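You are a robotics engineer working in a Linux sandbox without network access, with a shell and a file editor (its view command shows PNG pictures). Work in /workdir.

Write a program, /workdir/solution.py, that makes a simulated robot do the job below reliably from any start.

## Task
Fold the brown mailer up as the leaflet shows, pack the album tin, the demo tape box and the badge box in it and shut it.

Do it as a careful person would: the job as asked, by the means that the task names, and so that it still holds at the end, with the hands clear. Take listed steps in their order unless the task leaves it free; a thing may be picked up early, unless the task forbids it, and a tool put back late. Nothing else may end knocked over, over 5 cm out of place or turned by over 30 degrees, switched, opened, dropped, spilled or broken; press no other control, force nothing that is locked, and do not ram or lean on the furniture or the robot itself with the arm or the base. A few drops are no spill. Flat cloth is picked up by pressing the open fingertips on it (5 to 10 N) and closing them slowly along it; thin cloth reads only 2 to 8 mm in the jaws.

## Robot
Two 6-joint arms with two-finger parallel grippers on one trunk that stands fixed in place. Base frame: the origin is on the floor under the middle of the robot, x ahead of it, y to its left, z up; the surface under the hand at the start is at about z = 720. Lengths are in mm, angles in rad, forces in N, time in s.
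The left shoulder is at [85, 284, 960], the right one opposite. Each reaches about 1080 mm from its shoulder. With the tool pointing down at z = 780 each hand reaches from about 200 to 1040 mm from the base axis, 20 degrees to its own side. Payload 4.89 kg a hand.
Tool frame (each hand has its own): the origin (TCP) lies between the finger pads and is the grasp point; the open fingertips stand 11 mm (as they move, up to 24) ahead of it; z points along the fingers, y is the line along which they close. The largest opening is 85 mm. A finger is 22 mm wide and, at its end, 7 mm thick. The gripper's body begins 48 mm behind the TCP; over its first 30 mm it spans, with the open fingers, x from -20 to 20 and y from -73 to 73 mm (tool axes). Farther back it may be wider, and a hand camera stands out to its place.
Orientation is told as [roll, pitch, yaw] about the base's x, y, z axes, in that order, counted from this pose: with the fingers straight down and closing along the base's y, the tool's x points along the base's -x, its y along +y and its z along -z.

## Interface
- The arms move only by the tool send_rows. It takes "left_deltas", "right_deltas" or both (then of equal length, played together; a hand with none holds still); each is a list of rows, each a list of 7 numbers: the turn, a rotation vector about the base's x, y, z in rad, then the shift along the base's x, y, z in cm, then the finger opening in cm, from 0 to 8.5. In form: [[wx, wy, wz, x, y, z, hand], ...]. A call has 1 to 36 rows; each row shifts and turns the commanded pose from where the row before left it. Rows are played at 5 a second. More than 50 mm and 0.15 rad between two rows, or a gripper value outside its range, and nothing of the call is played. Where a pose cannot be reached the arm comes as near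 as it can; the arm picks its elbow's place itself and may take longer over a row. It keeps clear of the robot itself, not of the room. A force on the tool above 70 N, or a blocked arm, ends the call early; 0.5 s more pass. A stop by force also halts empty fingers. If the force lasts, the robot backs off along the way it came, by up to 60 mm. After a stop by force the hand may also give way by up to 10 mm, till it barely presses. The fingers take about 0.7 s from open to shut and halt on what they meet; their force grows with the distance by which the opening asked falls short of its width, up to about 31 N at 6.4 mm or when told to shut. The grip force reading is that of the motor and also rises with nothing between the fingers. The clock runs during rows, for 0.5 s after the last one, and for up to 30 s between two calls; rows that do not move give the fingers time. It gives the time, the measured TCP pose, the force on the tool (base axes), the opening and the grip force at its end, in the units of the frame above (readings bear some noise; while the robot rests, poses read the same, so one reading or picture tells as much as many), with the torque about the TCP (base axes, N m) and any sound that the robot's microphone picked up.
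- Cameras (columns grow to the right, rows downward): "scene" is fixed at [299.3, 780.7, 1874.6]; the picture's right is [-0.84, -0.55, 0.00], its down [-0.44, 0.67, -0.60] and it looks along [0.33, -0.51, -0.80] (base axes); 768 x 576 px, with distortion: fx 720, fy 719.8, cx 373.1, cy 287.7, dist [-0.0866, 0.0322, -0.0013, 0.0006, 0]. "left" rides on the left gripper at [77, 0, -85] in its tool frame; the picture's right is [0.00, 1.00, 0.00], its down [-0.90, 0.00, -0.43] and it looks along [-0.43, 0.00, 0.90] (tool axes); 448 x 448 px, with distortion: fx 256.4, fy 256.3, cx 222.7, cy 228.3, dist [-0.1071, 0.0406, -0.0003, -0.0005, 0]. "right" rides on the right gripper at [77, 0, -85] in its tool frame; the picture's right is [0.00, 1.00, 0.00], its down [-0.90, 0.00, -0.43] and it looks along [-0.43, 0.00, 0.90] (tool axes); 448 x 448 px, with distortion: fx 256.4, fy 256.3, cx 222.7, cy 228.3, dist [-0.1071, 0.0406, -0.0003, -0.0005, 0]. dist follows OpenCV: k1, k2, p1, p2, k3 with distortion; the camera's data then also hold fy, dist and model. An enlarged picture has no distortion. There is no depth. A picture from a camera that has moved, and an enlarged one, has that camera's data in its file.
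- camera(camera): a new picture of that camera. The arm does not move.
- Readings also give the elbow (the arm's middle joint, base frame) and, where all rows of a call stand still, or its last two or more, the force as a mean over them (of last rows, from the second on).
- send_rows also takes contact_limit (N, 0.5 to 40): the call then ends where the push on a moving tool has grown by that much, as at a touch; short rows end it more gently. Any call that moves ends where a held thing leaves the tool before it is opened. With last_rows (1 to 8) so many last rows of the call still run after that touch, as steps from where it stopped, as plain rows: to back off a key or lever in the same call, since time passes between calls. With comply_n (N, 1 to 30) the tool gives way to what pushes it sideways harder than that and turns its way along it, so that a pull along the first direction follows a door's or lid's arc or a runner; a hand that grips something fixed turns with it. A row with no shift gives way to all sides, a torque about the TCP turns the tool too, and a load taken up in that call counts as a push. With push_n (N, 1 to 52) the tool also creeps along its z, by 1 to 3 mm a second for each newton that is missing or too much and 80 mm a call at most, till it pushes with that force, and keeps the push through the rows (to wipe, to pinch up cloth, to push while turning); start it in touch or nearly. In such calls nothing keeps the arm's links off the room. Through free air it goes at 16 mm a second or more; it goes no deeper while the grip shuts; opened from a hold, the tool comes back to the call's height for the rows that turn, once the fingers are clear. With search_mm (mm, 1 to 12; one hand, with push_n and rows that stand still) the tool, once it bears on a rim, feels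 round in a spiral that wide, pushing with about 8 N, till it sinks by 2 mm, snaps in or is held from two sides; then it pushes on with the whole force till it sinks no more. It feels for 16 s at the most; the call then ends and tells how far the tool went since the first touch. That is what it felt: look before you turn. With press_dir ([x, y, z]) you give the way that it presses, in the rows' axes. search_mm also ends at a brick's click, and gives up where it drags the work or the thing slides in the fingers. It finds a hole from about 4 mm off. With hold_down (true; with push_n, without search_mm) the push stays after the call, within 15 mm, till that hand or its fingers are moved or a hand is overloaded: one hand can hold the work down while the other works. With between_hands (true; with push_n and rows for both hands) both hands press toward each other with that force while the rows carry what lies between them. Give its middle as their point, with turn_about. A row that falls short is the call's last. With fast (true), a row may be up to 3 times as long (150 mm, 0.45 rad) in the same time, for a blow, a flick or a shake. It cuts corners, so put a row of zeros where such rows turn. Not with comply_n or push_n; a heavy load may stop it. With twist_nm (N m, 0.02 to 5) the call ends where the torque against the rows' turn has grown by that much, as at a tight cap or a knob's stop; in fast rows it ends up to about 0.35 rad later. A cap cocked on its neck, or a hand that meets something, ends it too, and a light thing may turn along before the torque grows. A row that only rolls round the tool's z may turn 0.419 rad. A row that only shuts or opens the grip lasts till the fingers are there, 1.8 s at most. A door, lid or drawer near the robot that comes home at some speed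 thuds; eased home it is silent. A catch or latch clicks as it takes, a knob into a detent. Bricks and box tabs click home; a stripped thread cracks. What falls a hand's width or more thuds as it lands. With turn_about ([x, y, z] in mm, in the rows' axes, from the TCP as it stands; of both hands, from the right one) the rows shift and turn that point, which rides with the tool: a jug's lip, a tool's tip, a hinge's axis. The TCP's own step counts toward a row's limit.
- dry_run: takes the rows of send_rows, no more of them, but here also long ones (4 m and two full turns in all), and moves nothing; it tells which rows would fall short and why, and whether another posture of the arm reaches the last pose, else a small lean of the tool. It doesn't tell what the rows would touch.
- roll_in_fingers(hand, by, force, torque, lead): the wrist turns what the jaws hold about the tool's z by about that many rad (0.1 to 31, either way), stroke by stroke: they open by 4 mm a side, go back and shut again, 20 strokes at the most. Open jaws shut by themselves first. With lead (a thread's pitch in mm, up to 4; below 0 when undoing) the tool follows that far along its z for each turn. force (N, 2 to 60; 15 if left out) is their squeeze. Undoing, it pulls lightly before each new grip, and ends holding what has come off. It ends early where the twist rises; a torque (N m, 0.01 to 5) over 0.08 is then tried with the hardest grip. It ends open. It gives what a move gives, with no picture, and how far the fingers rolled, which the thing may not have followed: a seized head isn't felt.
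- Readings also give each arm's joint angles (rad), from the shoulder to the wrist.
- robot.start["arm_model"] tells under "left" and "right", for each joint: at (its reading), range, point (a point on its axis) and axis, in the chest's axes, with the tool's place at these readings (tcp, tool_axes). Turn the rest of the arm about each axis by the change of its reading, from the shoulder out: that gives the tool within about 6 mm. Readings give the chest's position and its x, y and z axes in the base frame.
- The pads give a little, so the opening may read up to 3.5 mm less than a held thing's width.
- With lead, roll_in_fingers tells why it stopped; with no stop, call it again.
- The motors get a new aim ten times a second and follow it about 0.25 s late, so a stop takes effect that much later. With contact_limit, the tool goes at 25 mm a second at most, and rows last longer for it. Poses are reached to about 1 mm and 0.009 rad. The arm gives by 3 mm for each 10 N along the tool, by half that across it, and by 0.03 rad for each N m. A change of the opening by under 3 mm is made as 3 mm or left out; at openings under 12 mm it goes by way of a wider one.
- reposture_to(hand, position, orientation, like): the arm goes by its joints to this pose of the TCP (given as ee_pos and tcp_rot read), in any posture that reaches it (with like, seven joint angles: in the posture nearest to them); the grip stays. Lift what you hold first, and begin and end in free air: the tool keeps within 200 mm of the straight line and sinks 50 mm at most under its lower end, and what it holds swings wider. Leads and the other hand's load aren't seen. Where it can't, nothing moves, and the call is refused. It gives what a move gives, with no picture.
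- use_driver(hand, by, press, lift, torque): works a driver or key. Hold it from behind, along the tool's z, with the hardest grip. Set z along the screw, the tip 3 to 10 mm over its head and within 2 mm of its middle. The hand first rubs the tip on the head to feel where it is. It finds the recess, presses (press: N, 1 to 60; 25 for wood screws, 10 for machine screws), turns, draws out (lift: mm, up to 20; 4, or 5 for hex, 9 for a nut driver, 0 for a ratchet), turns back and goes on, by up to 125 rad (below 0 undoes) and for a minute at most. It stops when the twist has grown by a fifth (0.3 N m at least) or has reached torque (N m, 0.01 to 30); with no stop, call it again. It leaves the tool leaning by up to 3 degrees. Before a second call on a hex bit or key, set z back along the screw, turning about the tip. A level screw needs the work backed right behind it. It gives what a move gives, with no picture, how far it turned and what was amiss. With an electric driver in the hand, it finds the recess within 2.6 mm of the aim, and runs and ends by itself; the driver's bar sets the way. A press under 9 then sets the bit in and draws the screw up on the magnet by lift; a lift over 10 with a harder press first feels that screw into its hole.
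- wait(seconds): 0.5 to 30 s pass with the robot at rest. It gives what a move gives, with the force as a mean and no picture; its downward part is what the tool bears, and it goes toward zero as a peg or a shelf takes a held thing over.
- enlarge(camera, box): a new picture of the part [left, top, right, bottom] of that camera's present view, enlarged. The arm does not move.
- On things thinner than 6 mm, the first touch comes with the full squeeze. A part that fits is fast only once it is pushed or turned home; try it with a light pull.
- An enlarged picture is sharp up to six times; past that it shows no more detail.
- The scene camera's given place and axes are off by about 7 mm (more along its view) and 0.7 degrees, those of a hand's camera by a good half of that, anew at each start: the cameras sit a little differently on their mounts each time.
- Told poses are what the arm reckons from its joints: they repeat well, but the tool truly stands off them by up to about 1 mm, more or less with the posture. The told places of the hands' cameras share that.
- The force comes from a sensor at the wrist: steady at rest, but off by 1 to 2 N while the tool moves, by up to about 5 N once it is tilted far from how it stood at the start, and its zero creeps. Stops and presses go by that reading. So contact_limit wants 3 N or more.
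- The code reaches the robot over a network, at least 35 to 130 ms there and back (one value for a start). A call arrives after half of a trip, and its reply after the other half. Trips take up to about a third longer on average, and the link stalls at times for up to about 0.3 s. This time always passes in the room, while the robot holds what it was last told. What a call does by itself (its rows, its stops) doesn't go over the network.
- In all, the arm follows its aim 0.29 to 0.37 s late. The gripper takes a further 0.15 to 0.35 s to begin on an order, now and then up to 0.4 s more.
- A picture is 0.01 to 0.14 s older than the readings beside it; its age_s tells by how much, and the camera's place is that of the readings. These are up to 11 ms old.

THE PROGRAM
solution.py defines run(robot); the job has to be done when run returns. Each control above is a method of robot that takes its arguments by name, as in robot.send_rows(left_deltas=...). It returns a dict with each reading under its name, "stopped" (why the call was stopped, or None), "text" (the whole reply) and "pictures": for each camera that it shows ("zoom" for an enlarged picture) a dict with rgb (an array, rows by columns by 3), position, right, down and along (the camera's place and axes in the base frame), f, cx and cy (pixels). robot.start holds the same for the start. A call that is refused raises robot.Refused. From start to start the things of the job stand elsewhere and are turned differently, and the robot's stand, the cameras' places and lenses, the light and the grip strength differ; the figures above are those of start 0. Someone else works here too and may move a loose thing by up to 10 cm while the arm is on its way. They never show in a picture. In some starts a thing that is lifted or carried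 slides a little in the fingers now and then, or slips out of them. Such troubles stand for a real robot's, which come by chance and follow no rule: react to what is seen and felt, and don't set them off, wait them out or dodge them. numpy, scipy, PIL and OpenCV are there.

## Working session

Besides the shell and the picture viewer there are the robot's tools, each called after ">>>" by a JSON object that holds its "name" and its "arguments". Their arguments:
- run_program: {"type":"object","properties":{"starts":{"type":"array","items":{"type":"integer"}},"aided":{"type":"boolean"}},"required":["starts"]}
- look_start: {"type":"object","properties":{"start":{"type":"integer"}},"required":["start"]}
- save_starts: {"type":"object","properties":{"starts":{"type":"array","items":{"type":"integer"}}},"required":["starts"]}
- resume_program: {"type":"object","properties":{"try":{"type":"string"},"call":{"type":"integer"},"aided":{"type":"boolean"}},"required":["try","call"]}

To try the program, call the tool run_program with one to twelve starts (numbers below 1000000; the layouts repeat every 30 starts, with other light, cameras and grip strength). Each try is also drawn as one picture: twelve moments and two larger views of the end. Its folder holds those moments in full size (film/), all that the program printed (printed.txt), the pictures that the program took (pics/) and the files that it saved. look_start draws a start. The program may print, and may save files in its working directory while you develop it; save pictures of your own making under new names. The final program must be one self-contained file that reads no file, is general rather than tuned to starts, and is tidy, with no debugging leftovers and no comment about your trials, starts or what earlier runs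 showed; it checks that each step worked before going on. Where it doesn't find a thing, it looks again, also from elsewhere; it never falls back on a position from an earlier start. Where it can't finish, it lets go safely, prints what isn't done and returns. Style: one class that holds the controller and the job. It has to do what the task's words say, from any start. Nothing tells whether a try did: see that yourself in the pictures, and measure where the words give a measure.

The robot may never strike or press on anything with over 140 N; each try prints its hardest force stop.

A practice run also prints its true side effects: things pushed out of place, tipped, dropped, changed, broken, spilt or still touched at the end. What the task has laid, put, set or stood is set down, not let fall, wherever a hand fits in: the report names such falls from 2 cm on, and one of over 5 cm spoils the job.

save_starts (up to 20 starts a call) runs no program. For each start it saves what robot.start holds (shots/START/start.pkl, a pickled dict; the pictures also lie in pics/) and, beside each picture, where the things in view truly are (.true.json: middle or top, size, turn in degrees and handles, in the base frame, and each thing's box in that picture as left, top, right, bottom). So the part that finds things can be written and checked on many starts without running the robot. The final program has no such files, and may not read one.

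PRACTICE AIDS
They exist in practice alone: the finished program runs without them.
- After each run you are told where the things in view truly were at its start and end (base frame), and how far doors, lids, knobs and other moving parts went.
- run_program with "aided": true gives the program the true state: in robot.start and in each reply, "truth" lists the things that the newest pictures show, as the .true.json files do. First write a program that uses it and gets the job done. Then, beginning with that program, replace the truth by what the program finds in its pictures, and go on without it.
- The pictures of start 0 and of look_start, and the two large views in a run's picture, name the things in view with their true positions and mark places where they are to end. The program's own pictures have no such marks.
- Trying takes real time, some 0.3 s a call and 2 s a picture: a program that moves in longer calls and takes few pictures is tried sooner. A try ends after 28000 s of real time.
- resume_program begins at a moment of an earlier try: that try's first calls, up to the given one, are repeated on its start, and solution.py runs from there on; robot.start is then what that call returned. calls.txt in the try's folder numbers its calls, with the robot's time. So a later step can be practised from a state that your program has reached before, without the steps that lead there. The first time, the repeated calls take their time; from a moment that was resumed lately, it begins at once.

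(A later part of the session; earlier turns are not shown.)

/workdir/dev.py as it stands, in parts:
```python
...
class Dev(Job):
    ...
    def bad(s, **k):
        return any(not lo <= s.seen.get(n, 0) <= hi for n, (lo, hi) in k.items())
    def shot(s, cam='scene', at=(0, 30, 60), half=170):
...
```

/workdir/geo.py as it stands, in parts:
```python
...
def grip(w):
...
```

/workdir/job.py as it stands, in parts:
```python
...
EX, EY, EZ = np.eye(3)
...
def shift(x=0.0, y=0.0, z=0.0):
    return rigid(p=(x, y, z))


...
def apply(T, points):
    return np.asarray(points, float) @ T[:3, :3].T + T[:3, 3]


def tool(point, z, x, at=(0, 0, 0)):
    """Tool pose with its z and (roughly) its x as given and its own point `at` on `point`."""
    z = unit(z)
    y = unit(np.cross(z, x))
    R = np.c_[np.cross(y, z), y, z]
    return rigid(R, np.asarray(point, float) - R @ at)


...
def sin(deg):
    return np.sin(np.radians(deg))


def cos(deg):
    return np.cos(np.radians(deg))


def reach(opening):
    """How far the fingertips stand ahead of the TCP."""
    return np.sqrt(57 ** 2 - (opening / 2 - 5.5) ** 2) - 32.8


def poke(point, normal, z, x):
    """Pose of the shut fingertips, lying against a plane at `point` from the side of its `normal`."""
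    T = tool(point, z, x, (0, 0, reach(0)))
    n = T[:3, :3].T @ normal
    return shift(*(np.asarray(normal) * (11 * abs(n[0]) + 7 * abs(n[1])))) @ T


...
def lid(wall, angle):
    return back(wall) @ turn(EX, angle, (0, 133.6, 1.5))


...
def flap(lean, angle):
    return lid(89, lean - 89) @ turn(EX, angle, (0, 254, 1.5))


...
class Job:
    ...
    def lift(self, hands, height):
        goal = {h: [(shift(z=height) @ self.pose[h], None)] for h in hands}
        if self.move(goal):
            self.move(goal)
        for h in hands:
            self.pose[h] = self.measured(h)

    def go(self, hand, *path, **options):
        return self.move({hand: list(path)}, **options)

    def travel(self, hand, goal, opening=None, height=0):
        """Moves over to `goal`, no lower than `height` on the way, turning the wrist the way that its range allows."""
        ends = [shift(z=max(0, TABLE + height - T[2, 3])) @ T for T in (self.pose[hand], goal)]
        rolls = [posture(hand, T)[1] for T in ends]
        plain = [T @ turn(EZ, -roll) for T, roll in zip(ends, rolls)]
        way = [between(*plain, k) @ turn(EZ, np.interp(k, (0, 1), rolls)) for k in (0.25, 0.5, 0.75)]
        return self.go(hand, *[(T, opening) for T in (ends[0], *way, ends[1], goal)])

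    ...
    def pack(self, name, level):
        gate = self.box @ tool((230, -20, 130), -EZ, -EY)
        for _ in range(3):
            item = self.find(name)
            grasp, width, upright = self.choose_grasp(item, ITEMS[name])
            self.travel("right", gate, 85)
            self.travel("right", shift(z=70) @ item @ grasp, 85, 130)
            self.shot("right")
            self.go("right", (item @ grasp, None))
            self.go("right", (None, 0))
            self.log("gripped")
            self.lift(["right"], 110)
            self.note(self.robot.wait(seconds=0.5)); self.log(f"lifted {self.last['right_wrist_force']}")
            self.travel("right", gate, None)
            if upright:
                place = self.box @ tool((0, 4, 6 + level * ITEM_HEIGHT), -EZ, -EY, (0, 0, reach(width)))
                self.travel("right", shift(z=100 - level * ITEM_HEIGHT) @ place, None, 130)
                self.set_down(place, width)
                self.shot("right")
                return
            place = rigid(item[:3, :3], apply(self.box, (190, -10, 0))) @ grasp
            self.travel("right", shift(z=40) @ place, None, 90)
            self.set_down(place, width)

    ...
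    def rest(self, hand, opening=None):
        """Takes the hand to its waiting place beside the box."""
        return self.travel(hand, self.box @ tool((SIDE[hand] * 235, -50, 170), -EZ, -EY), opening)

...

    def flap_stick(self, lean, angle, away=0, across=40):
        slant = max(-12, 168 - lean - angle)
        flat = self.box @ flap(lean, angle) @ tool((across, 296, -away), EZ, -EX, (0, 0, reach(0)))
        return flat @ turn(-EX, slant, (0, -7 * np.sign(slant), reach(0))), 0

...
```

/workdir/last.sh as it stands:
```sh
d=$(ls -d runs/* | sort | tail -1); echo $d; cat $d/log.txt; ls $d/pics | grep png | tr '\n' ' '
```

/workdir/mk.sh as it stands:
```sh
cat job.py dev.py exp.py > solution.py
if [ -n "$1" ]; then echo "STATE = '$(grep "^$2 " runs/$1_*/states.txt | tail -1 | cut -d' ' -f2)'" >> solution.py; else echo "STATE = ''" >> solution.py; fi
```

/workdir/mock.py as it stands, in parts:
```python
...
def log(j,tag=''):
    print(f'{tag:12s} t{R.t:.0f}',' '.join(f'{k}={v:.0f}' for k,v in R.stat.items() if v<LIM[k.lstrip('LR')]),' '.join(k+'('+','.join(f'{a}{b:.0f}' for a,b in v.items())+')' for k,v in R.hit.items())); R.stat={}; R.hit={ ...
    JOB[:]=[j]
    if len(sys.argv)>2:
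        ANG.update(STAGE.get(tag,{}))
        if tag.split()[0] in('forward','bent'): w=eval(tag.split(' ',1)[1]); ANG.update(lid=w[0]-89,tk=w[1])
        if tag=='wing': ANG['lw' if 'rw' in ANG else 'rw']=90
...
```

```bash
cd /workdir && sh last.sh | cut -c1-260
```

```text
runs/035_start0
#77 palm t168 RF[6,-8,31] Rerr15 Rw9.2 M[-0,-1,1],-87,0 demo [277,156,8],-162,0 badge[308,285,8],-79,0 Ri=106 Rt=74 F=87
   STOP stopped in row 5 (right hand): the force on the tool changed by as much as was asked; the commanded pose now lies on the row's line, as far along as t
   | heard: click, click
#79 palm open t172 M[1,-1,1],-87,0 Ri=94 Rt=86 B=89 F=89
#80 seated t173 M[1,-1,1],-87,0
#86 gripped t183 Rw52.7 M[1,-1,1],-87,0 album[341,-17,8],43,0
   STOP stopped in row 3 (right hand): the held thing left the tool; the commanded pose is now the measured one
#89 lifted [0.2, 0.1, -0.4] t187 M[1,-1,1],-87,0 album[346,-13,8],35,0
   STOP stopped in row 4 (right hand): the force on the tool changed by as much as was asked; the commanded pose now lies on the row's line, as far along as t
#93 set t195 M[1,-1,1],-87,0
#101 gripped t208 Rw55.1 M[-0,-1,1],-87,0
#103 lifted [0.5, 0.3, -1.4] t210 Rw55.1 M[-0,-1,1],-87,0 demo [277,156,118],-162,0
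#107 set t218 Rw55.1 M[-0,-1,1],-87,0 demo [0,4,21],-177,0
#115 gripped t230 Rw64.9 M[-0,-1,1],-87,0 demo [0,4,11],-177,0
#117 lifted [0.2, 0.2, -1.2] t233 Rw64.9 M[-0,-1,1],-87,0 badge[308,285,117],-79,0
   STOP stopped in row 4 (right hand): the force on the tool changed by as much as was asked; the commanded pose now lies on the row's line, as far along as t
#121 set t240 Rw64.9 M[-0,-1,1],-87,0 badge[190,-9,8],-79,0
#128 gripped t253 Rerr2 Rw45.2 M[-0,-1,1],-87,0
#130 lifted [-0.1, 0.6, -1.2] t255 Rw45.2 M[-0,-1,1],-87,0 badge[190,-9,117],-79,0
#134 set t265 Rw45.2 M[-0,-1,1],-87,0 badge[0,6,36],-177,0
#137 packed t268 M[-0,-1,1],-87,0 badge[0,6,27],-177,0
#141 placed t275 Rw9.5 M[-1,-1,2],-90,0 Ri=94
#144 flap held t282 Rw9.5 M[0,-1,2],-90,0 tk=6
#145 flap t285 LF[0,-1,7] Lerr2 Rw9.5 M[-1,-1,2],-90,0 tk=115 lid=-37 B=86
#146 flap rest t287 LF[-0,0,3] Rw9.5 M[0,-1,2],-90,0 tk=56 lid=-16 B=90
#151 wing t299 LF[-5,3,3] Lerr2 RF[3,-6,1] Rerr2 M[-2,-2,8],-90,6 demo [-2,4,17],-180,6 badge[-2,8,33],-179,6 rw=172 tk=54 lid=-7 Rt=85
#152 wing rest t301 LF[-2,-0,3] RF[-0,-2,-2] M[-1,-1,2],-90,0 demo [-1,3,11],180,0 badge[-1,6,27],180,0 tk=56 lid=-16 rw=91
#155 rest t309 Lerr2 M[-1,-1,1],-90,0
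#158 flap held t318 Lerr2 M[-1,-1,1],-90,0
#160 wing t325 LF[-4,-5,2] RF[2,2,-0] Rerr2 M[0,6,4],-91,2 demo [-1,11,13],179,2 badge[0,13,29],179,2 lw=172 tk=52 lid=-10
#161 wing rest t327 Lerr2 Rerr2 M[-1,7,1],-90,0 demo [-1,11,11],180,0 badge[-1,13,27],180,0 lid=-13 lw=91
#164 rest t332 Lerr2 M[-1,7,1],-90,0
#167 squared t339 Lerr2 RF[1,-0,3] M[-2,0,2],-90,0 demo [-1,4,11],179,0 badge[-1,7,27],180,0
#173 forward (119,83) t357 LF[0,-1,4] M[-2,0,1],-90,0 tk=85 lid=27 B=91
#175 forward (122,56) t360 Lerr2 M[-2,-20,2],-99,0 demo [-1,-16,11],171,0 badge[0,-14,27],171,0 tk=59 lid=13
#176 forward (170,56) t363 Lerr2 Rerr2 M[-15,-71,1],-112,0 demo [-14,-67,11],157,0 badge[-12,-65,27],158,0 lid=10
#177 forward (130,56) t365 Lerr2 M[-15,-72,1],-112,0 lid=8
#178 stop t367 Lerr2 Rerr2 M[-15,-72,1],-112,0
#180 bent (130, 56) t370 LF[-1,-1,4] Rerr2 M[-10,-59,34],-112,32 demo [0,-38,30],159,32 badge[4,-26,41],158,32 tk=62 lid=65
#181 bent (137, 65) t371 LF[-2,-1,4] Rerr2 M[-6,-55,41],-111,40 demo [3,-34,34],160,40 badge[8,-20,43],159,40 tk=58 B=90 lid=85
#182 bent (141, 76) t372 LF[-5,-10,30] Lerr11 Rerr3 M[-6,-56,39],-111,39 tk=36 F=91 B=87 lid=90
#183 bent (141, 88) t373 LF[-5,-18,50] Lerr20 Rerr3 M[-6,-54,40],-111,39 tk=46 lid=89
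   STOP stopped in row 2 (left hand): the force on the tool passed its limit at 70 N (the readings are from after the stop); the commanded pose is now the mea
#184 bent (140, 100) t375 LF[-1,-3,6] Rerr2 M[-5,-52,42],-111,42 demo [4,-31,34],160,42 badge[9,-17,43],159,42 tk=56 B=89 lid=87
   STOP stopped in row 4 (left hand): the force on the tool passed its limit at 80 N (the readings are from after the stop); the commanded pose is now the mea
#185 bent (140, 111) t376 LF[-2,-3,9] Rerr2 M[-4,-50,44],-111,44 demo [4,-29,35],160,44 badge[9,-15,43],159,44 tk=65 B=90 lid=85
   STOP stopped in row 4 (left hand): the force on the tool passed its limit at 86 N (the readings are from after the stop); the commanded pose is now the mea
#188 bent (145, 113) t378 LF[-1,-4,9] Rerr2 M[-5,-49,43],-111,44 album[304,-47,8],35,0 tk=70
   STOP stopped in row 4 (left hand): the force on the tool passed its limit at 88 N (the readings are from after the stop); the commanded pose is now the mea
#189 bent (150, 112) t379 LF[-2,-4,10] Rerr2 M[-5,-50,43],-111,43 tk=72 B=91 lid=84
   STOP stopped in row 5 (left hand): the force on the tool passed its limit at 87 N (the readings are from after the stop); the commanded pose is now the mea
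#190 bent (154, 111) t380 LF[-2,-4,10] Rerr2 M[-5,-50,41],-111,41
#192 on lid t383 LF[-1,-4,8] Rerr2 M[-5,-50,41],-111,40
   STOP stopped in row 3 (left hand): the force on the tool passed its limit at 92 N (the readings are from after the stop); the commanded pose is now the mea
#193 left t384 LF[-2,-2,3] Rerr3 M[15,14,1],-104,0 demo [21,25,11],163,0 badge[23,33,27],164,0 lid=65 tk=59
#194 lowered t386 LF[-2,-1,2] Lerr2 Rerr2 M[14,14,1],-104,0 lid=86
   STOP stopped in row 5 (right hand): the force on the tool changed by as much as was asked; the commanded pose now lies on the row's line, as far along as t
#195 pressed [668.7, 165.6, 820.7] t388 LF[-1,-2,2] Lerr2 M[14,14,1],-104,0 lid=87 tk=44
#196 shut t389 LF[-2,-2,2] Lerr2 M[15,14,1],-104,0 tk=47 lid=55
#201 later t402 Lerr2 M[15,14,1],-104,0 tk=49 lid=54
111_right.png 125_right.png 128_right.png 141_right.png 144_right.png 159_right.png 171_right.png 226_scene.png 227_zoom.png 231_zoom.png 237_zoom.png 241_left.png 
```

View /workdir/runs/035_start0/film.png

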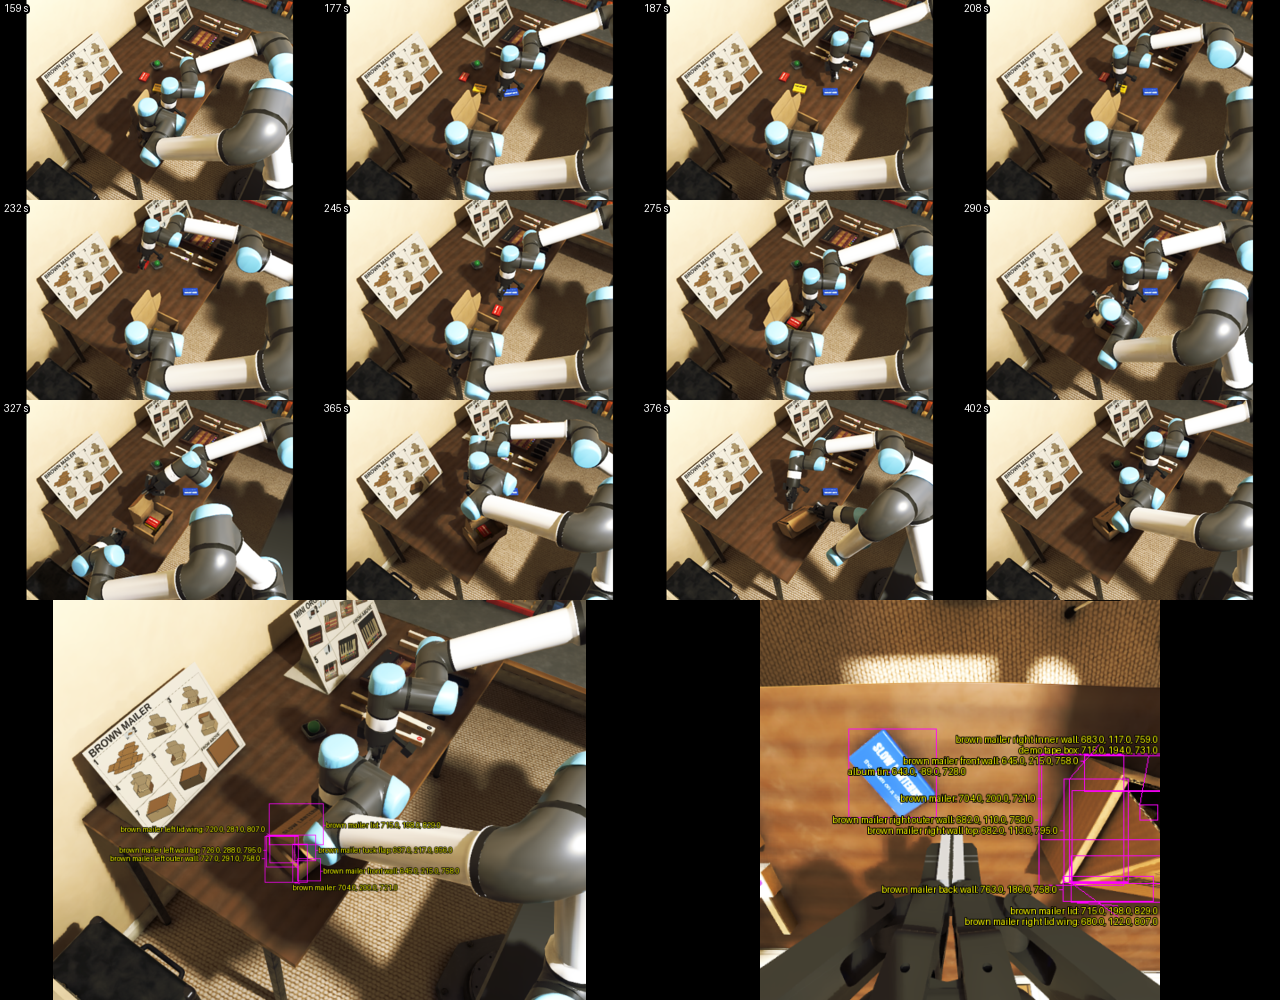

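```bash
cd /workdir
python3 - <<'EOF'
s=open('job.py').read()
a=s.index('    def flap_stick(')
s=s[:a]+'''    def apex_press(self, lean, height=0):
        """The shut fingertips upright on the fold between lid and flap, where they do not push the box along."""
        T = flap(lean, np.interp(lean, (77, 120), (56, 66)))
        apex, edge = apply(T, (0, 254, 1.5)), apply(T, (0, 272, 0))
        y = np.interp(lean, (110, 135), (edge[1] + 11, apex[1] - 4))
        return self.box @ tool((-10, y, max(edge[2], apex[2] + 2) + height), -EZ, -EY, (0, 0, reach(0))), 0

    def lid_stick(self, lean, off=(0, 0, 0)):
        T = lid(90, lean - 90)
        return self.box @ shift(*off) @ poke(apply(T, (40, 228, 0)), -T[:3, 2], (-0.55, 0, -0.85), -EY), 0

    def crease_lid(self):
        self.travel("left", self.apex_press(66, 25)[0], 0, 270)
        self.go("left", *[self.apex_press(lean) for lean in range(70, 119, 6)]); self.log("forward (118,66)")
        self.go("left", *[self.apex_press(lean) for lean in range(124, 167, 6)]); self.log("forward (166,56)")
        self.go("left", *[self.apex_press(lean) for lean in range(158, 125, -8)], self.apex_press(126, 50)); self.log("forward (128,56)")

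    def tuck(self):
        def backstop(*off):
            z = (-cos(42) * cos(24), -cos(42) * sin(24), -sin(42))
            return self.box @ shift(*off) @ poke((30, 64, 35), EY, z, -EY), 0

        def wedge(lean, angle, away=0):
            """One fingertip on the lid and one on the flap."""
            radius = np.interp(lean, (148, 157), (43, 38))
            on_lid, on_flap = apply(flap(lean, 0), (-25, 254 - radius, 0)), apply(flap(lean, angle), (-25, 254 + radius, 0))
            span = on_lid - on_flap
            opening = np.linalg.norm(span)
            return self.box @ tool((on_lid + on_flap) / 2, np.cross(span, EX), -EX, (0, 0, reach(opening) + away)), opening

        self.rest("right", 0)
        self.go("right", backstop(60, 25, 70), backstop(10, 15, 15), backstop()); self.log("stop")
        self.travel("left", *wedge(128, 56, 45))
        self.go("left", wedge(130, 58)); self.log("bent (130,58)")
        for w in ((134, 72), (138, 86), (140, 100), (141, 114), (147, 114), (152, 112), (157, 108)):
            self.go("left", wedge(*w), step=8, spin=0.07); self.log(f"bent {w}")
            if w in ((141, 114), (157, 108)): self.shot()
        if 'truth' in self.last and self.bad(tk=(95, 125), lid=(55, 80)): return
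        self.go("right", backstop(10, 15, 15), backstop(30, 20, 110), self.lid_stick(145), self.lid_stick(153), self.lid_stick(159)); self.log("on lid")
        self.go("left", (None, self.grip["left"] + 10))
        self.go("left", (self.pose["left"] @ shift(z=-70), None)); self.log("left")
        self.go("right", *[self.lid_stick(lean) for lean in range(162, 179, 3)])
        self.log("lowered")
        self.go("right", self.lid_stick(180, (0, 0, -14)), step=3, contact_limit=12)
        self.log(f"pressed {self.last['right_ee_pos']}")
        self.lift(["right"], 90)
        self.log("shut"); self.shot()
'''
s=s.replace('''            self.travel("right", gate, None)
            if upright:''','''            if self.last["right_width"] < width - 8:
                continue
            self.travel("right", gate, None)
            if upright:''').replace("for _ in range(3):\n            item","for _ in range(5):\n            item")
open('job.py','w').write(s)
EOF
cat mock.py; cat geo.py
```

```text
"""offline check of solution.py: IK, joint limits, arm gap, table clearance"""
import sys,pickle,json,glob,numpy as np,importlib.util
import geo
from scipy.spatial.transform import Rotation as Rot
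JOB=[]; ANG={}
BOX=dict(F=89,B=88,lid=-11,lfe=90,rfe=90,lbe=90,rbe=90,Lo=90,Ro=90,Lt=83,Rt=83,Li=96,Ri=96)
STAGE={'seated':BOX,'flap rest':dict(tk=55,lid=-14),'lowered':dict(lid=90,tk=90)}
class Mock:
    class Refused(Exception): pass
    def __init__(s,n):
        s.start=pickle.load(open(f'shots/{n}/start.pkl','rb')); t=json.load(open(f'shots/{n}/pics/000_scene.true.json'))
        s.start['truth']=t if isinstance(t,list) else t.get('things',t)
        s.r={k:v for k,v in s.start.items() if k!='truth'}; s.t=0; s.n=0
        s.T={h:geo.H(Rot.from_euler('xyz',s.r[h+'_tcp_rot']).as_matrix()@geo.R0,s.r[h+'_ee_pos']) for h in('left','right')}
        s.q={h:np.array(s.r[h+'_joint angles'])[[0,1,3,4,5,6]] for h in s.T}; s.w={h:85 for h in s.T}; s.stat={}; s.hit={}
    def send_rows(s,left_deltas=None,right_deltas=None,**kw):
        D={h:d for h,d in(('left',left_deltas),('right',right_deltas)) if d}; s.n+=1
        st=s.stat
        def lo(k,v): st[k]=min(st.get(k,1e9),v)
        for i in range(len(next(iter(D.values())))):
            for h,d in D.items():
                r=np.array(d[i]); assert np.linalg.norm(r[:3])<=.15 and np.linalg.norm(r[3:6])<=5 and -1e-9<=r[6]<=8.5+1e-9,r
                T=s.T[h]; T[:3,:3]=Rot.from_rotvec(r[:3]).as_matrix()@T[:3,:3]; T[:3,3]+=r[3:6]*10; s.w[h]=r[6]*10
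                q,e=geo.ik(h,T[:3,3],T[:3,:3],s.q[h]); H=h[0].upper()
                lo(H+'err',-e); lo(H+'dq',-np.abs(q-s.q[h]).max()*100); s.q[h]=q
                lo(H+'j7',np.degrees(3.05-abs(q[5]))); lo(H+'sing',np.degrees(np.arcsin(abs(np.sin(q[4]))))); lo(H+'elb',np.degrees(abs(q[2])))
                C=np.vstack([geo.corners(T@a,b) for a,b in geo.grip(s.w[h]).values()]); C=C[C[:,0]>520]
                if len(C): lo(H+'z',C[:,2].min()-720)
                if ANG and JOB and np.linalg.norm(T[:3,3]-JOB[0].box[:3,3])<420:
                    Tb=np.linalg.inv(JOB[0].box)@T
                    for k,v in geo.clear(Tb[:3,3],Tb[:3,:3],s.w[h],ANG,lim=5).items():
                        if k!='table': d_=s.hit.setdefault(H+':'+k,{}); d_[v[1].strip('+-')]=min(v[0],d_.get(v[1].strip('+-'),9))
                lo(H+'armz',min([p[2]-r_ for a,b,r_ in geo.caps(h,q) for p in np.linspace(a,b,8) if p[0]+r_>505]+[1e9])-720)
            lo('arm',geo.armgap(s.q['left'],s.q['right']))
            if np.linalg.norm(s.T['left'][:3,3]-s.T['right'][:3,3])<350:
                lo('grip',geo.gripgap(*[(s.T[h][:3,3],s.T[h][:3,:3],s.w[h]) for h in s.T]))
            s.t+=.2
        s.t+=.6; return s.reply()
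    def reply(s):
        for h,T in s.T.items():
            s.r[h+'_ee_pos']=list(T[:3,3]); s.r[h+'_tcp_rot']=list(Rot.from_matrix(T[:3,:3]@geo.R0).as_euler('xyz')); s.r[h+'_width']=max(2,s.w[h])
        s.r.update(t=s.t,stopped=None,text=''); return dict(s.r)
    def wait(s,**k): return s.reply()
    def camera(s,**k): return s.reply()
    def enlarge(s,**k): return s.reply()
LIM=dict(err=-2,dq=-30,j7=15,sing=20,elb=25,z=10,armz=25,arm=25,grip=20)
sp=importlib.util.spec_from_file_location('sol','solution.py'); m=importlib.util.module_from_spec(sp); sp.loader.exec_module(m)
R=Mock(int(sys.argv[1]) if len(sys.argv)>1 else 0)
def log(j,tag=''):
    print(f'{tag:12s} t{R.t:.0f}',' '.join(f'{k}={v:.0f}' for k,v in R.stat.items() if v<LIM[k.lstrip('LR')]),' '.join(k+'('+','.join(f'{a}{b:.0f}' for a,b in v.items())+')' for k,v in R.hit.items())); R.stat={}; R.hit={}
    JOB[:]=[j]
    if len(sys.argv)>2:
        ANG.update(STAGE.get(tag,{}))
        if tag.split()[0] in('forward','bent'): w=eval(tag.split(' ',1)[1]); ANG.update(lid=w[0]-89,tk=w[1])
        if tag=='wing': ANG['lw' if 'rw' in ANG else 'rw']=90
if m.STATE:
    st=pickle.loads(bytes.fromhex(m.STATE))
    for h in R.T:
        T0=R.T[h].copy()
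        for k in np.linspace(0,1,20): P=m.between(T0,st['pose'][h],k); R.q[h],e=geo.ik(h,P[:3,3],P[:3,:3],R.q[h])
        R.T[h]=st['pose'][h].copy()
    R.reply()
m.Dev.log=log; m.Dev.shot=lambda *a,**k:None
m.run(R)
import numpy as np, cv2, pickle
from scipy.spatial.transform import Rotation as Rot
from base import rot, frame, unit, R0
AM = pickle.load(open('shots/0/start.pkl','rb'))['arm_model']
def H(R=np.eye(3), p=(0,0,0)):
    T=np.eye(4); T[:3,:3]=R; T[:3,3]=p; return T
def hinge(p, ax, deg):
    R=rot(ax,deg); p=np.array(p,float); return H(R,p-R@p)
EAR=[(90,2.5),(142,2.5),(147,7),(147,53),(122,66.5),(90,69)]
WING=[(82.2,2),(92,3),(103,6.5),(113,13),(123,22),(135,35),(145.8,52),(145.8,90),(82.2,114)]
def panels(a):
    """a: dict of crease angles -> {name:(T,poly)} in the mailer frame"""
    g=lambda k:a.get(k,0); I=np.eye(4); o={}
    rect=lambda x0,x1,y0,y1:[(x0,y0),(x1,y0),(x1,y1),(x0,y1)]
    o['base']=(I,rect(-93.2,93.2,-61.3,61.3))
    F=hinge([0,-61.3,1.5],[-1,0,0],g('F')); B=hinge([0,61.3,1.5],[1,0,0],g('B'))
    o['F']=(F,rect(-90,90,-132.7,-61.3)); o['B']=(B,rect(-90,90,61.3,133.6))
    L=B@hinge([0,133.6,1.5],[1,0,0],g('lid')); o['lid']=(L,rect(-82.2,82.2,133.6,254))
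    o['tk']=(L@hinge([0,254,1.5],[1,0,0],g('tk')),[(-77,254),(77,254),(77,300),(71,315),(56,321),(-56,321),(-71,315),(-77,300)])
    for s,n in ((-1,'l'),(1,'r')):
        ax=[0,-s,0]; N=n.upper()
        o[n+'fe']=(F@hinge([90*s,0,1.5],ax,g(n+'fe')),[(s*x,-61.3-y) for x,y in EAR])
        o[n+'be']=(B@hinge([90*s,0,1.5],ax,g(n+'be')),[(s*x,61.3+y) for x,y in EAR])
        o[n+'w']=(L@hinge([82.2*s,0,1.5],ax,g(n+'w')),[(s*x,133.6+y) for x,y in WING])
        O=hinge([93.2*s,0,1.5],ax,g(N+'o')); o[N+'o']=(O,rect(93.2*s,166.4*s,-62,62))
        T=O@hinge([166.4*s,0,1.5],ax,g(N+'t')); o[N+'t']=(T,rect(166.4*s,172.7*s,-58,58))
        o[N+'i']=(T@hinge([172.7*s,0,1.5],ax,g(N+'i')),[(172.7*s,-58),(245*s,-55.5),(245*s,55.5),(172.7*s,58)])
    return o
_c={}
def cloud(n,poly):
    if n not in _c:
        P=np.array(poly,np.float32); lo,hi=P.min(0),P.max(0)
        pts=[(x,y) for x in np.arange(lo[0],hi[0],5) for y in np.arange(lo[1],hi[1],5) if cv2.pointPolygonTest(P,(float(x),float(y)),False)>=0]
        for p,q in zip(P,np.roll(P,-1,0)):
            pts+=list(np.linspace(p,q,int(np.linalg.norm(q-p)/2)+2))
        _c[n]=np.c_[np.array(pts),np.full(len(pts),1.5),np.ones(len(pts))]
    return _c[n]
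def tip(w): return 24.2-(57-np.sqrt(57**2-(w/2-5.5)**2))
def bx(x0,x1,y0,y1,z0,z1): return (H(p=[(x0+x1)/2,(y0+y1)/2,(z0+z1)/2]),np.abs([(x1-x0)/2,(y1-y0)/2,(z1-z0)/2]))
def link(a,b,r,hx):
    d=np.array([0,b[0]-a[0],b[1]-a[1]]); return (H(frame(d,np.cross(d,[1,0,0])),[0,(a[0]+b[0])/2,(a[1]+b[1])/2]),np.array([hx,r,np.linalg.norm(d)/2+r*.7]))
def grip(w):
    t=tip(w); h=w/2; o={}
    for s,n in ((1,'+'),(-1,'-')):
        o['pad'+n]=bx(-11,11,s*h,s*(h+7),t-37.5,t); o['back'+n]=bx(-8,8,s*(h+7),s*(h+11),t-37,t-6)
        o['knu'+n]=bx(-14,14,s*(h+2),s*(h+27),t-50,t-37.5)
        e=(s*np.interp(w,[0,40,85],[53,58,60]),np.interp(w,[0,40,85],[-62,-73,-85]))
        o['cpl'+n]=link((s*(h+22),t-45),e,7,14); o['inn'+n]=link((s*(h+9),t-43),(s*12.7,-78),6.5,19.5)
    o['palm']=bx(-20,20,-28,28,-80,-45)
    for k in range(3): o[f'body{k}']=(H(rot([0,0,1],30*k),[0,0,-140]),np.array([27.5,27.5,62]))
    o['body']=bx(-38,38,-15,15,-200,-80); o['bodyy']=bx(-15,15,-38,38,-200,-80)
    o['blk']=bx(-50,-30,-12,12,-122,-70); o['cam']=bx(60,98,-15,15,-112,-78); o['stalk']=bx(30,70,-6,6,-125,-100)
    return o
def boxdist(T,hs,P):
    q=np.abs((P[:,:3]-T[:3,3])@T[:3,:3])-hs
    return (np.linalg.norm(np.maximum(q,0),axis=1)+np.minimum(q.max(1),0)).min()
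CORN=np.array([[x,y,z] for x in(-1,1) for y in(-1,1) for z in(-1,1)])
def corners(T,hs): return (CORN*hs)@T[:3,:3].T+T[:3,3]
def clear(p,R,w,ang,Tm=np.eye(4),lim=8):
    """clearance of the gripper (pose in the table frame) to each panel"""
    G={k:(H(R,p)@T,hs) for k,(T,hs) in grip(w).items()}; out={}
    for n,(T,poly) in panels(ang).items():
        P=cloud(n,poly)@(Tm@T).T
        d,k=min((boxdist(Tb,hs,P)-1.5,k) for k,(Tb,hs) in G.items())
        if d<lim: out[n]=(round(float(d),1),k)
    d,k=min((corners(*v)[:,2].min(),k) for k,v in G.items())
    if d<lim: out['table']=(round(float(d),1),k)
    return out
def gripgap(a,b):
    Ga=[(H(a[1],a[0])@T,hs) for T,hs in grip(a[2]).values()]
    g=np.array([[x,y,z] for x in(-1,0,1) for y in(-1,0,1) for z in(-1,-.5,0,.5,1)])
    P=np.vstack([(g*hs)@(H(b[1],b[0])@T)[:3,:3].T+(H(b[1],b[0])@T)[:3,3] for T,hs in grip(b[2]).values()])
    return min(boxdist(T,hs,P) for T,hs in Ga)
def fk(h,q):
    m=AM[h]; T=np.eye(4); pts=[]; ax=[]
    for i in (0,1,3,4,5,6):
        p=np.array(m['point'][i])+[0,0,960]; a=np.array(m['axis'][i])
        pts.append((T@np.r_[p,1])[:3]); ax.append(T[:3,:3]@a)
        T=T@hinge(p,a,np.degrees(q[len(pts)-1]-m['at'][i]))
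    return T@H(np.array(m['tool_axes']).T,np.array(m['tcp'])+[0,0,960]),np.array(pts),np.array(ax)
def q0(h): return np.array([AM[h]['at'][i] for i in (0,1,3,4,5,6)])
def ik(h,p,R,q=None):
    q=q0(h) if q is None else q.copy(); rg=np.array([AM[h]['range'][i] for i in (0,1,3,4,5,6)])
    for it in range(60):
        T,pts,ax=fk(h,q); e=np.r_[(p-T[:3,3])/300,Rot.from_matrix(R@T[:3,:3].T).as_rotvec()]
        if np.linalg.norm(e)<1e-3: break
        J=np.r_[np.cross(ax,T[:3,3]-pts).T/300,ax.T]
        d=np.linalg.solve(J.T@J+1e-3*np.eye(6),J.T@e); q=np.clip(q+d*min(1,.4/np.abs(d).max()),rg[:,0],rg[:,1])
    return q,np.linalg.norm(e)*300
def caps(h,q):
    T,pts,ax=fk(h,q); z=T[:3,2]; w2=T[:3,3]-242*z; n=ax[1]*(1 if h=='left' else -1)
    return [(pts[2],pts[3],45),(pts[3]+n*30,pts[4],48),(pts[4]-unit(w2-pts[4])*45,w2+unit(w2-pts[4])*0,46),(w2-z*50,T[:3,3]-120*z,44)]
def armgap(ql,qr):
    o=1e9; t=np.linspace(0,1,12)[:,None]
    for a,b,r in caps('left',ql):
        for c,d,s in caps('right',qr):
            o=min(o,np.linalg.norm((a+(b-a)*t)[:,None]-(c+(d-c)*t)[None],axis=2).min()-r-s)
    return o
def draw(ang,hands,Tm=np.eye(4),view=(-60,25),size=420,scale=0.85,at=(0,20,80)):
    az,el=np.radians(view); d=np.array([np.cos(az)*np.cos(el),np.sin(az)*np.cos(el),np.sin(el)])
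    r=unit(np.cross([0,0,1],d)); u=np.cross(d,r); V=np.array([r,-u,d])
    img=np.full((size,size,3),255,np.uint8); zb=np.full((size,size),-1e9); Y,X=np.mgrid[:size,:size]
    def face(P,col):
        q=(P-at)@V.T*scale; q[:,:2]+=size/2; n=np.cross(q[1]-q[0],q[2]-q[0])
        if np.linalg.norm(n)<1e-6: return
        n=unit(n); m=np.zeros((size,size),np.uint8); I=np.round(q[:,:2]).astype(np.int32); cv2.fillPoly(m,[I],1); cv2.polylines(m,[I],True,2)
        ys,xs=np.nonzero(m)
        z=np.clip(q[0,2]-(n[0]*(xs-q[0,0])+n[1]*(ys-q[0,1]))/(n[2] if abs(n[2])>1e-3 else 1e-3),q[:,2].min(),q[:,2].max())
        k=z>zb[ys,xs]; ys,xs=ys[k],xs[k]; zb[ys,xs]=z[k]
        img[ys,xs]=(np.array(col)*(.55+.45*abs(n[2]))*np.where(m[ys,xs]==2,.5,1)[:,None]).astype(np.uint8)
    for n,(T,poly) in panels(ang).items():
        face((np.c_[np.array(poly),np.full(len(poly),1.5),np.ones(len(poly))]@(Tm@T).T)[:,:3],(235,185,110))
    for (p,R,w),col in zip(hands,((120,160,255),(130,230,130))):
        for T,hs in grip(w).values():
            C=corners(H(R,p)@T,hs)
            for f in ((0,1,3,2),(4,5,7,6),(0,1,5,4),(2,3,7,6),(0,2,6,4),(1,3,7,5)): face(C[list(f)],col)
    return img
```

```bash
cd /workdir && sh mk.sh 025 72 && sed -i "s/s.r\[h+'_width'\]=max(2,s.w\[h\])/s.r[h+'_width']=s.w[h] or 70/" mock.py && python3 mock.py 0 c | tail -22
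```

```text
wing         t174  L:lw(pad-5) L:lid(pad2) L:tk(cpl1)
wing rest    t176 Ldq=-32 L:lw(inn-8,knu-8,pad-4)
rest         t180  
squared      t185  R:F(pad-3)
forward (118,66) t192 arm=-12 grip=9 L:tk(pad-4,inn-2)
forward (166,56) t195 arm=-27 grip=-16 L:tk(pad-4,knu-3,inn-8,cpl-8)
forward (128,56) t197 arm=-24 grip=-16 
stop         t203 arm=-9 grip=1 R:lid(cpl-0,inn2) R:tk(cpl-8,inn-8) R:B(pad0)
bent (130,58) t207  L:lid(pad-3) L:tk(pad-4)
bent (134, 72) t208  L:lid(pad-4) L:tk(pad-4)
bent (138, 86) t209  L:lid(pad-5) L:tk(pad-5)
bent (140, 100) t211  L:lid(pad-3) L:tk(pad-4)
bent (141, 114) t212  L:lid(pad-2) L:tk(pad-4)
bent (147, 114) t213  L:lid(pad-5) L:tk(pad2)
bent (152, 112) t214  L:lid(pad-4) L:tk(pad2)
bent (157, 108) t215  L:lid(pad-5) L:tk(pad3)
on lid       t217 Rdq=-36 R:lid(pad-3)
left         t219  L:F(pad4) L:lid(pad4)
lowered      t221  R:lid(pad-5,knu-6,inn-8) R:tk(knu4,inn-7) R:rw(knu-7)
pressed [np.float64(656.9), np.float64(161.9978083772736), np.float64(805.1970550913145)] t223  R:lid(pad-5) R:rw(knu3)
shut         t224  
later        t230  
```

```bash
cd /workdir && python3 - <<'EOF'
s=open('job.py').read()
s=s.replace('''        self.rest("right", 0)
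        self.go("right", backstop(60''','''        self.go("right", backstop(60''').replace('''    def crease_lid(self):
''','''    def crease_lid(self):
        self.rest("right", 0)
''')
open('job.py','w').write(s)
EOF
sh mk.sh 025 72; python3 mock.py 0 c | tail -19 | head -6
```

```text
squared      t185  R:F(pad-3)
forward (118,66) t196  L:tk(pad-4,inn-2)
forward (166,56) t198  L:tk(pad-4,knu-3,inn-8,cpl-8)
forward (128,56) t200  
stop         t203  R:B(pad0) R:lid(inn2)
bent (130,58) t207  L:lid(pad-3) L:tk(pad-4)
```

>>> {"name": "resume_program", "arguments": {"try": "025_start0", "call": 72, "aided": true}}

```text
start 0: the program ran to its end; ended at 410 s after 133 calls; force stops 0; side effects: none; picture: runs/036_start0/film.png
truly, at the start (base frame, mm): brown mailer middle [718.0, 236.0, 721.0], turned -103.0 degrees; album tin middle [639.0, -85.0, 728.0], turned 43.0 degrees; brown mailer inside top [721.0, 235.0, 723.0], turned -103.0 degrees; demo tape box middle [808.0, -11.0, 728.0], turned -162.0 degrees; badge box middle [939.0, -36.0, 728.0], turned -79.0 degrees; brown mailer left front ear middle [651.0, 373.0, 721.0], turned to -0.0 degrees (shut 90.0, open 0.0); red-dot key middle [678.0, -305.0, 730.0], turned -87.0 degrees; brown mailer front wall middle [623.0, 259.0, 721.0], turned to 0.0 degrees (shut 90.0, open 0.0); brown mailer right inner wall middle [669.0, 33.0, 721.0], turned to 0.0 degrees (shut 90.0, open 0.0); black-dot key middle [673.0, -370.0, 730.0], turned -92.0 degrees; brown mailer right wall top middle [678.0, 71.0, 721.0], turned to 0.0 degrees (shut 90.0, open 0.0); brown mailer left outer wall middle [748.0, 362.0, 721.0], turned to 0.0 degrees (shut 90.0, open 0.0); purple-dot key middle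 [848.0, -305.0, 730.0], turned -88.0 degrees; brown mailer right front ear middle [596.0, 144.0, 721.0], turned to -0.0 degrees (shut 90.0, open 0.0); brown mailer left wall top middle [757.0, 401.0, 721.0], turned to 0.0 degrees (shut 90.0, open 0.0); brown mailer left inner wall middle [766.0, 439.0, 721.0], turned to 0.0 degrees (shut 90.0, open 0.0)
truly, at the end (base frame, mm): brown mailer middle [691.0, 218.0, 721.0], turned -92.0 degrees; brown mailer lid middle [692.0, 218.0, 792.0], turned to 91.5 degrees (shut 90.0, open 0.0); brown mailer front wall middle [630.0, 220.0, 758.0], turned to 89.4 degrees (shut 90.0, open 0.0); brown mailer tuck flap middle [633.0, 220.0, 757.0], turned to 88.1 degrees (shut 90.0, open 0.0); brown mailer right wall top middle [688.0, 127.0, 795.0], turned to 84.7 degrees (shut 90.0, open 0.0); brown mailer left wall top middle [695.0, 308.0, 795.0], turned to 83.2 degrees (shut 90.0, open 0.0); brown mailer right front ear middle [654.0, 129.0, 757.0], turned to 89.6 degrees (shut 90.0, open 0.0); brown mailer right lid wing middle [690.0, 136.0, 765.0], turned to 91.0 degrees (shut 90.0, open 0.0); brown mailer left front ear middle [661.0, 309.0, 757.0], turned to 89.6 degrees (shut 90.0, open 0.0); brown mailer right inner wall middle [688.0, 131.0, 759.0], turned to 94.7 degrees (shut 90.0, open 0.0); brown mailer left lid wing middle [697.0, 299.0, 765.0], turned to 90.7 degrees (shut 90.0, open 0.0); brown mailer right outer wall middle [687.0, 124.0, 758.0], turned to 89.6 degrees (shut 90.0, open 0.0); brown mailer left inner wall middle [695.0, 304.0, 759.0], turned to 96.2 degrees (shut 90.0, open 0.0); brown mailer left outer wall middle [695.0, 311.0, 758.0], turned to 89.7 degrees (shut 90.0, open 0.0); brown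 mailer back wall middle [752.0, 215.0, 758.0], turned to 90.7 degrees (shut 90.0, open 0.0); red-dot key middle [678.0, -305.0, 730.0], turned -87.0 degrees
truly, parts that move: brown mailer left front ear turns from 90 (shut) to 0 (open) degrees: -0 at the start, -0 to 89.6 on the way, 89.6 at the end; brown mailer front wall turns from 90 (shut) to 0 (open) degrees: 0 at the start, 0 to 89.7 on the way, 89.4 at the end; brown mailer right inner wall turns from 90 (shut) to 0 (open) degrees: 0 at the start, 0 to 109.6 on the way, 94.7 at the end; brown mailer right wall top turns from 90 (shut) to 0 (open) degrees: 0 at the start, 0 to 86 on the way, 84.7 at the end; brown mailer left outer wall turns from 90 (shut) to 0 (open) degrees: 0 at the start, 0 to 89.7 on the way, 89.7 at the end; brown mailer right front ear turns from 90 (shut) to 0 (open) degrees: -0 at the start, -0 to 89.6 on the way, 89.6 at the end; brown mailer left wall top turns from 90 (shut) to 0 (open) degrees: 0 at the start, 0 to 83.3 on the way, 83.2 at the end; brown mailer left inner wall turns from 90 (shut) to 0 (open) degrees: 0 at the start, 0 to 96.2 on the way, 96.2 at the end
```

```bash
cd /workdir && sh last.sh | cut -c1-220 | sed -E 's/ (album|demo |badge)\[[^ ]*//g' | tail -32; cp job.py job_036.py
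```

```text
#148 placed t287 Rw9.5 M[-1,-2,2],-90,0 Ri=94
#151 flap held t293 Rw9.5 M[-1,-1,2],-90,0 tk=6
#152 flap t297 LF[0,-1,7] Lerr2 Rw9.5 M[-1,-1,2],-90,0 tk=115 lid=-37 B=86
#153 flap rest t299 LF[-1,0,3] Rw9.5 M[-1,-1,2],-90,0 tk=56 lid=-16 B=90
#158 wing t311 LF[-5,3,4] Lerr2 RF[2,-6,2] Rerr2 M[-2,-1,7],-90,5 rw=172 tk=54 lid=-8 Rt=85
#159 wing rest t313 LF[-3,-0,4] RF[-1,-2,-1] Rerr2 M[-1,0,1],-90,0 tk=55 lid=-16 rw=91
#162 rest t321 Lerr2 M[-1,0,1],-90,0
#165 flap held t329 Lerr2 M[-1,0,1],-90,0
#167 wing t337 LF[-4,-6,4] RF[2,2,-0] Rerr2 M[-1,6,3],-91,2 lw=172 tk=52 lid=-11
#168 wing rest t338 Rerr2 M[-1,7,1],-90,0 lid=-12 lw=91
#171 rest t345 Lerr2 M[-1,7,1],-90,0
#174 squared t352 Lerr2 M[-2,0,2],-90,0
#179 forward (118,66) t364 Rerr2 M[-2,0,1],-90,0 tk=62 lid=27 B=91
#180 forward (166,56) t367 Rerr2 M[-2,0,1],-90,0 tk=59 lid=75
#181 forward (128,56) t369 Lerr2 Rerr2 M[-2,0,1],-90,0 lid=39
#182 stop t372 Rerr2 M[-2,0,1],-90,0
#184 bent (130,58) t377 Lerr2 M[-2,0,1],-90,0
#185 bent (134, 72) t378 M[-2,1,1],-91,0 tk=68 lid=45
#186 bent (138, 86) t380 Lerr2 M[-2,1,1],-91,0 tk=82 lid=50
#187 bent (140, 100) t381 LF[-2,-3,2] M[-2,2,1],-92,0 tk=96 lid=52
#188 bent (141, 114) t383 LF[-2,-4,3] M[-2,2,1],-92,0 tk=111 lid=54
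#191 bent (147, 114) t384 LF[-1,-3,2] M[-2,2,1],-92,0 lid=59
#192 bent (152, 112) t386 LF[-1,-3,2] M[-3,2,1],-92,0 tk=108 lid=63
#193 bent (157, 108) t387 LF[-2,-1,3] M[-2,2,1],-92,0 tk=105 lid=66
#195 on lid t390 Lerr2 M[-2,2,1],-92,0
#197 left t392 Lerr2 Rerr2 M[-2,2,1],-92,0 lid=68
#198 lowered t394 Lerr2 Rerr2 M[-3,1,1],-92,0 lid=85 tk=94
   STOP stopped in row 7 (right hand): the force on the tool changed by as much as was asked; the commanded pose now lies on the row's line, as far along as t
#199 pressed [655.8, 161.5, 814.2] t396 Lerr2 RF[-0,-1,3] M[-3,1,1],-92,0 lid=92 tk=88
#200 shut t398 Lerr2 M[-3,1,1],-92,0
#205 later t410 Lerr2 M[-3,1,1],-92,0
111_right.png 120_right.png 133_right.png 136_right.png 149_right.png 152_right.png 167_right.png 179_right.png 229_scene.png 230_zoom.png 234_zoom.png 241_zoom.png 245_left.png 
```

View /workdir/runs/036_start0/film.png

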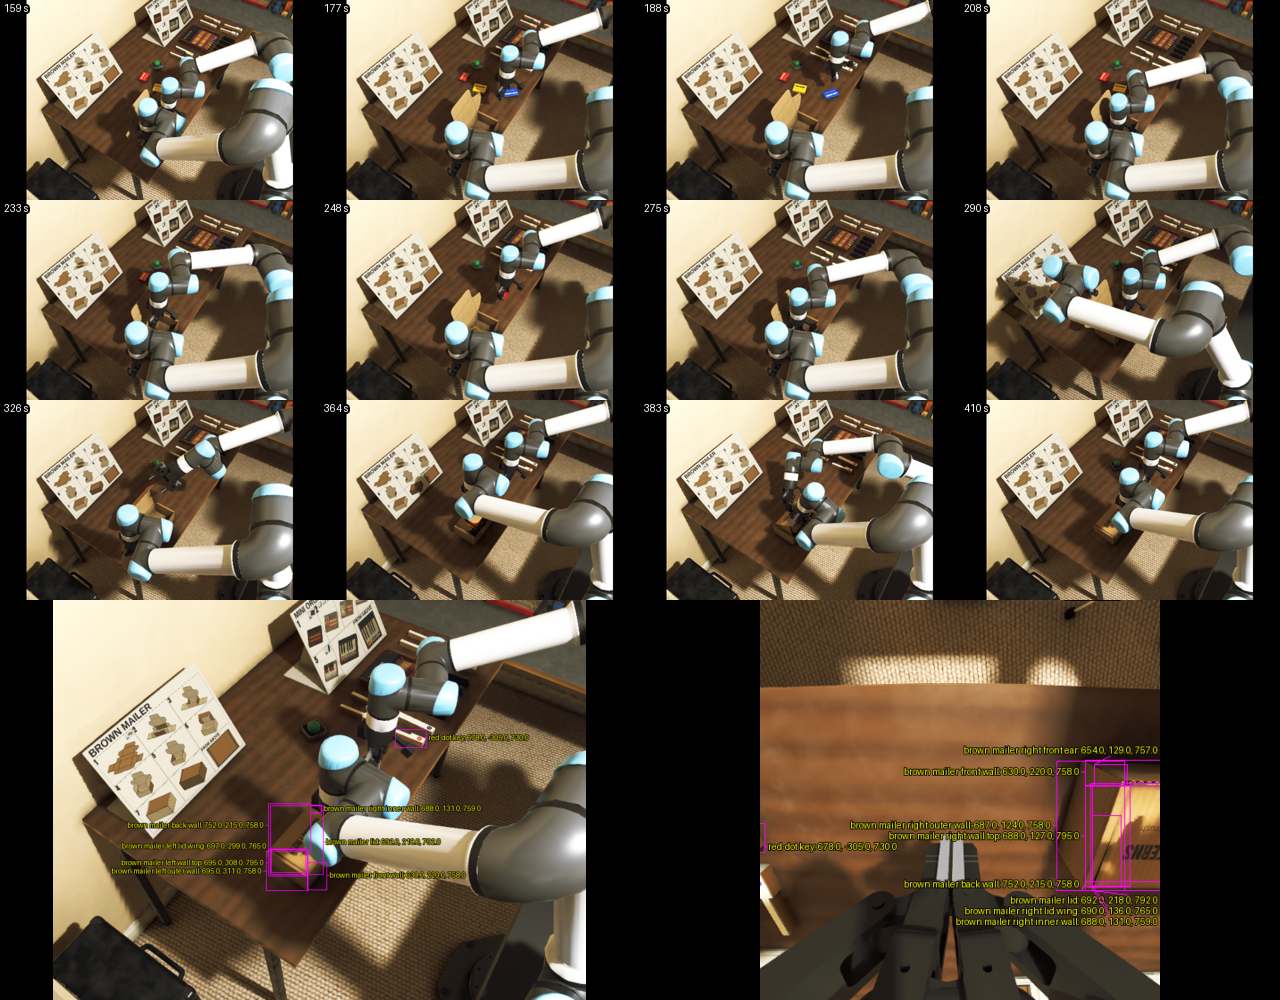

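```bash
cd /workdir
cat util.py mont.py; python3 - <<'EOF'
from PIL import Image
ims=[Image.open(f'/workdir/shots/{n}/pics/000_left.png').resize((300,300)) for n in range(20)]
M=Image.new('RGB',(1500,1200))
for i,im in enumerate(ims): M.paste(im,(i%5*300,i//5*300))
M.save('/workdir/tmp/m.png')
EOF
```

```text
import numpy as np, json, cv2
from PIL import Image
def load(path):
    c=json.load(open(path.replace('.png','.json')))
    c={k:(np.array(v) if isinstance(v,list) else v) for k,v in c.items()}
    c['rgb']=np.array(Image.open(path).convert('RGB'))
    return c
def K(c): return np.array([[c['f'],0,c['cx']],[0,c.get('fy',c['f']),c['cy']],[0,0,1.]])
def D(c): return np.array(c.get('dist',[0,0,0,0,0]),float)
def Rm(c): return np.array([c['right'],c['down'],c['along']],float)
def back(c,uv,z=720):
    uv=np.array(uv,float).reshape(-1,1,2)
    n=cv2.undistortPoints(uv,K(c),D(c)).reshape(-1,2)
    d=np.c_[n,np.ones(len(n))]@Rm(c)
    p=np.array(c['position'],float)
    return p+d*((z-p[2])/d[:,2])[:,None]
def proj(c,P):
    q=(np.array(P,float).reshape(-1,3)-np.array(c['position']))@Rm(c).T
    x,y=q[:,0]/q[:,2],q[:,1]/q[:,2]
    k1,k2,p1,p2,k3=D(c)
    r2=x*x+y*y; g=1+k1*r2+k2*r2*r2+k3*r2**3
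    xd=x*g+2*p1*x*y+p2*(r2+2*x*x); yd=y*g+p1*(r2+2*y*y)+2*p2*x*y
    return np.c_[c['f']*xd+c['cx'],c.get('fy',c['f'])*yd+c['cy']]
def ortho(c,o,ex,ey,xr,yr,res=1.0,z=None):
    xs=np.arange(xr[0],xr[1],res); ys=np.arange(yr[1],yr[0],-res)
    X,Y=np.meshgrid(xs,ys)
    P=np.array(o,float)+X[...,None]*np.array(ex)+Y[...,None]*np.array(ey)
    uv=proj(c,P.reshape(-1,3)).reshape(X.shape+(2,)).astype(np.float32)
    return cv2.remap(c['rgb'],uv[...,0],uv[...,1],cv2.INTER_CUBIC)
import sys,glob
from PIL import Image, ImageDraw
# usage: mont.py [run|last] pattern cols width [first:last]
d=sorted(glob.glob('runs/*'))[-1] if sys.argv[1]=='last' else sorted(glob.glob('runs/*'+sys.argv[1]+'*'))[-1]
f=sorted(x for x in glob.glob(d+'/'+sys.argv[2]) if not x.endswith('json') and '/000_' not in x)
if len(sys.argv)>5:
    s=sys.argv[5]
    f=f[slice(*[int(x) if x else None for x in s.split(':')])] if ':' in s else [f[int(x)] for x in s.split(',')]
n=int(sys.argv[3]); w=int(sys.argv[4])
ims=[Image.open(x).convert('RGB') for x in f]
h=max(int(w*i.height/i.width) for i in ims)
W=Image.new('RGB',(n*w,h*((len(f)+n-1)//n)))
for k,(i,x) in enumerate(zip(ims,f)):
    i=i.resize((w,int(w*i.height/i.width)),Image.LANCZOS); ImageDraw.Draw(i).text((3,3),x.split('/')[-1],fill=(0,255,0)); W.paste(i,((k%n)*w,(k//n)*h))
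W.save('tmp/m.png')
```

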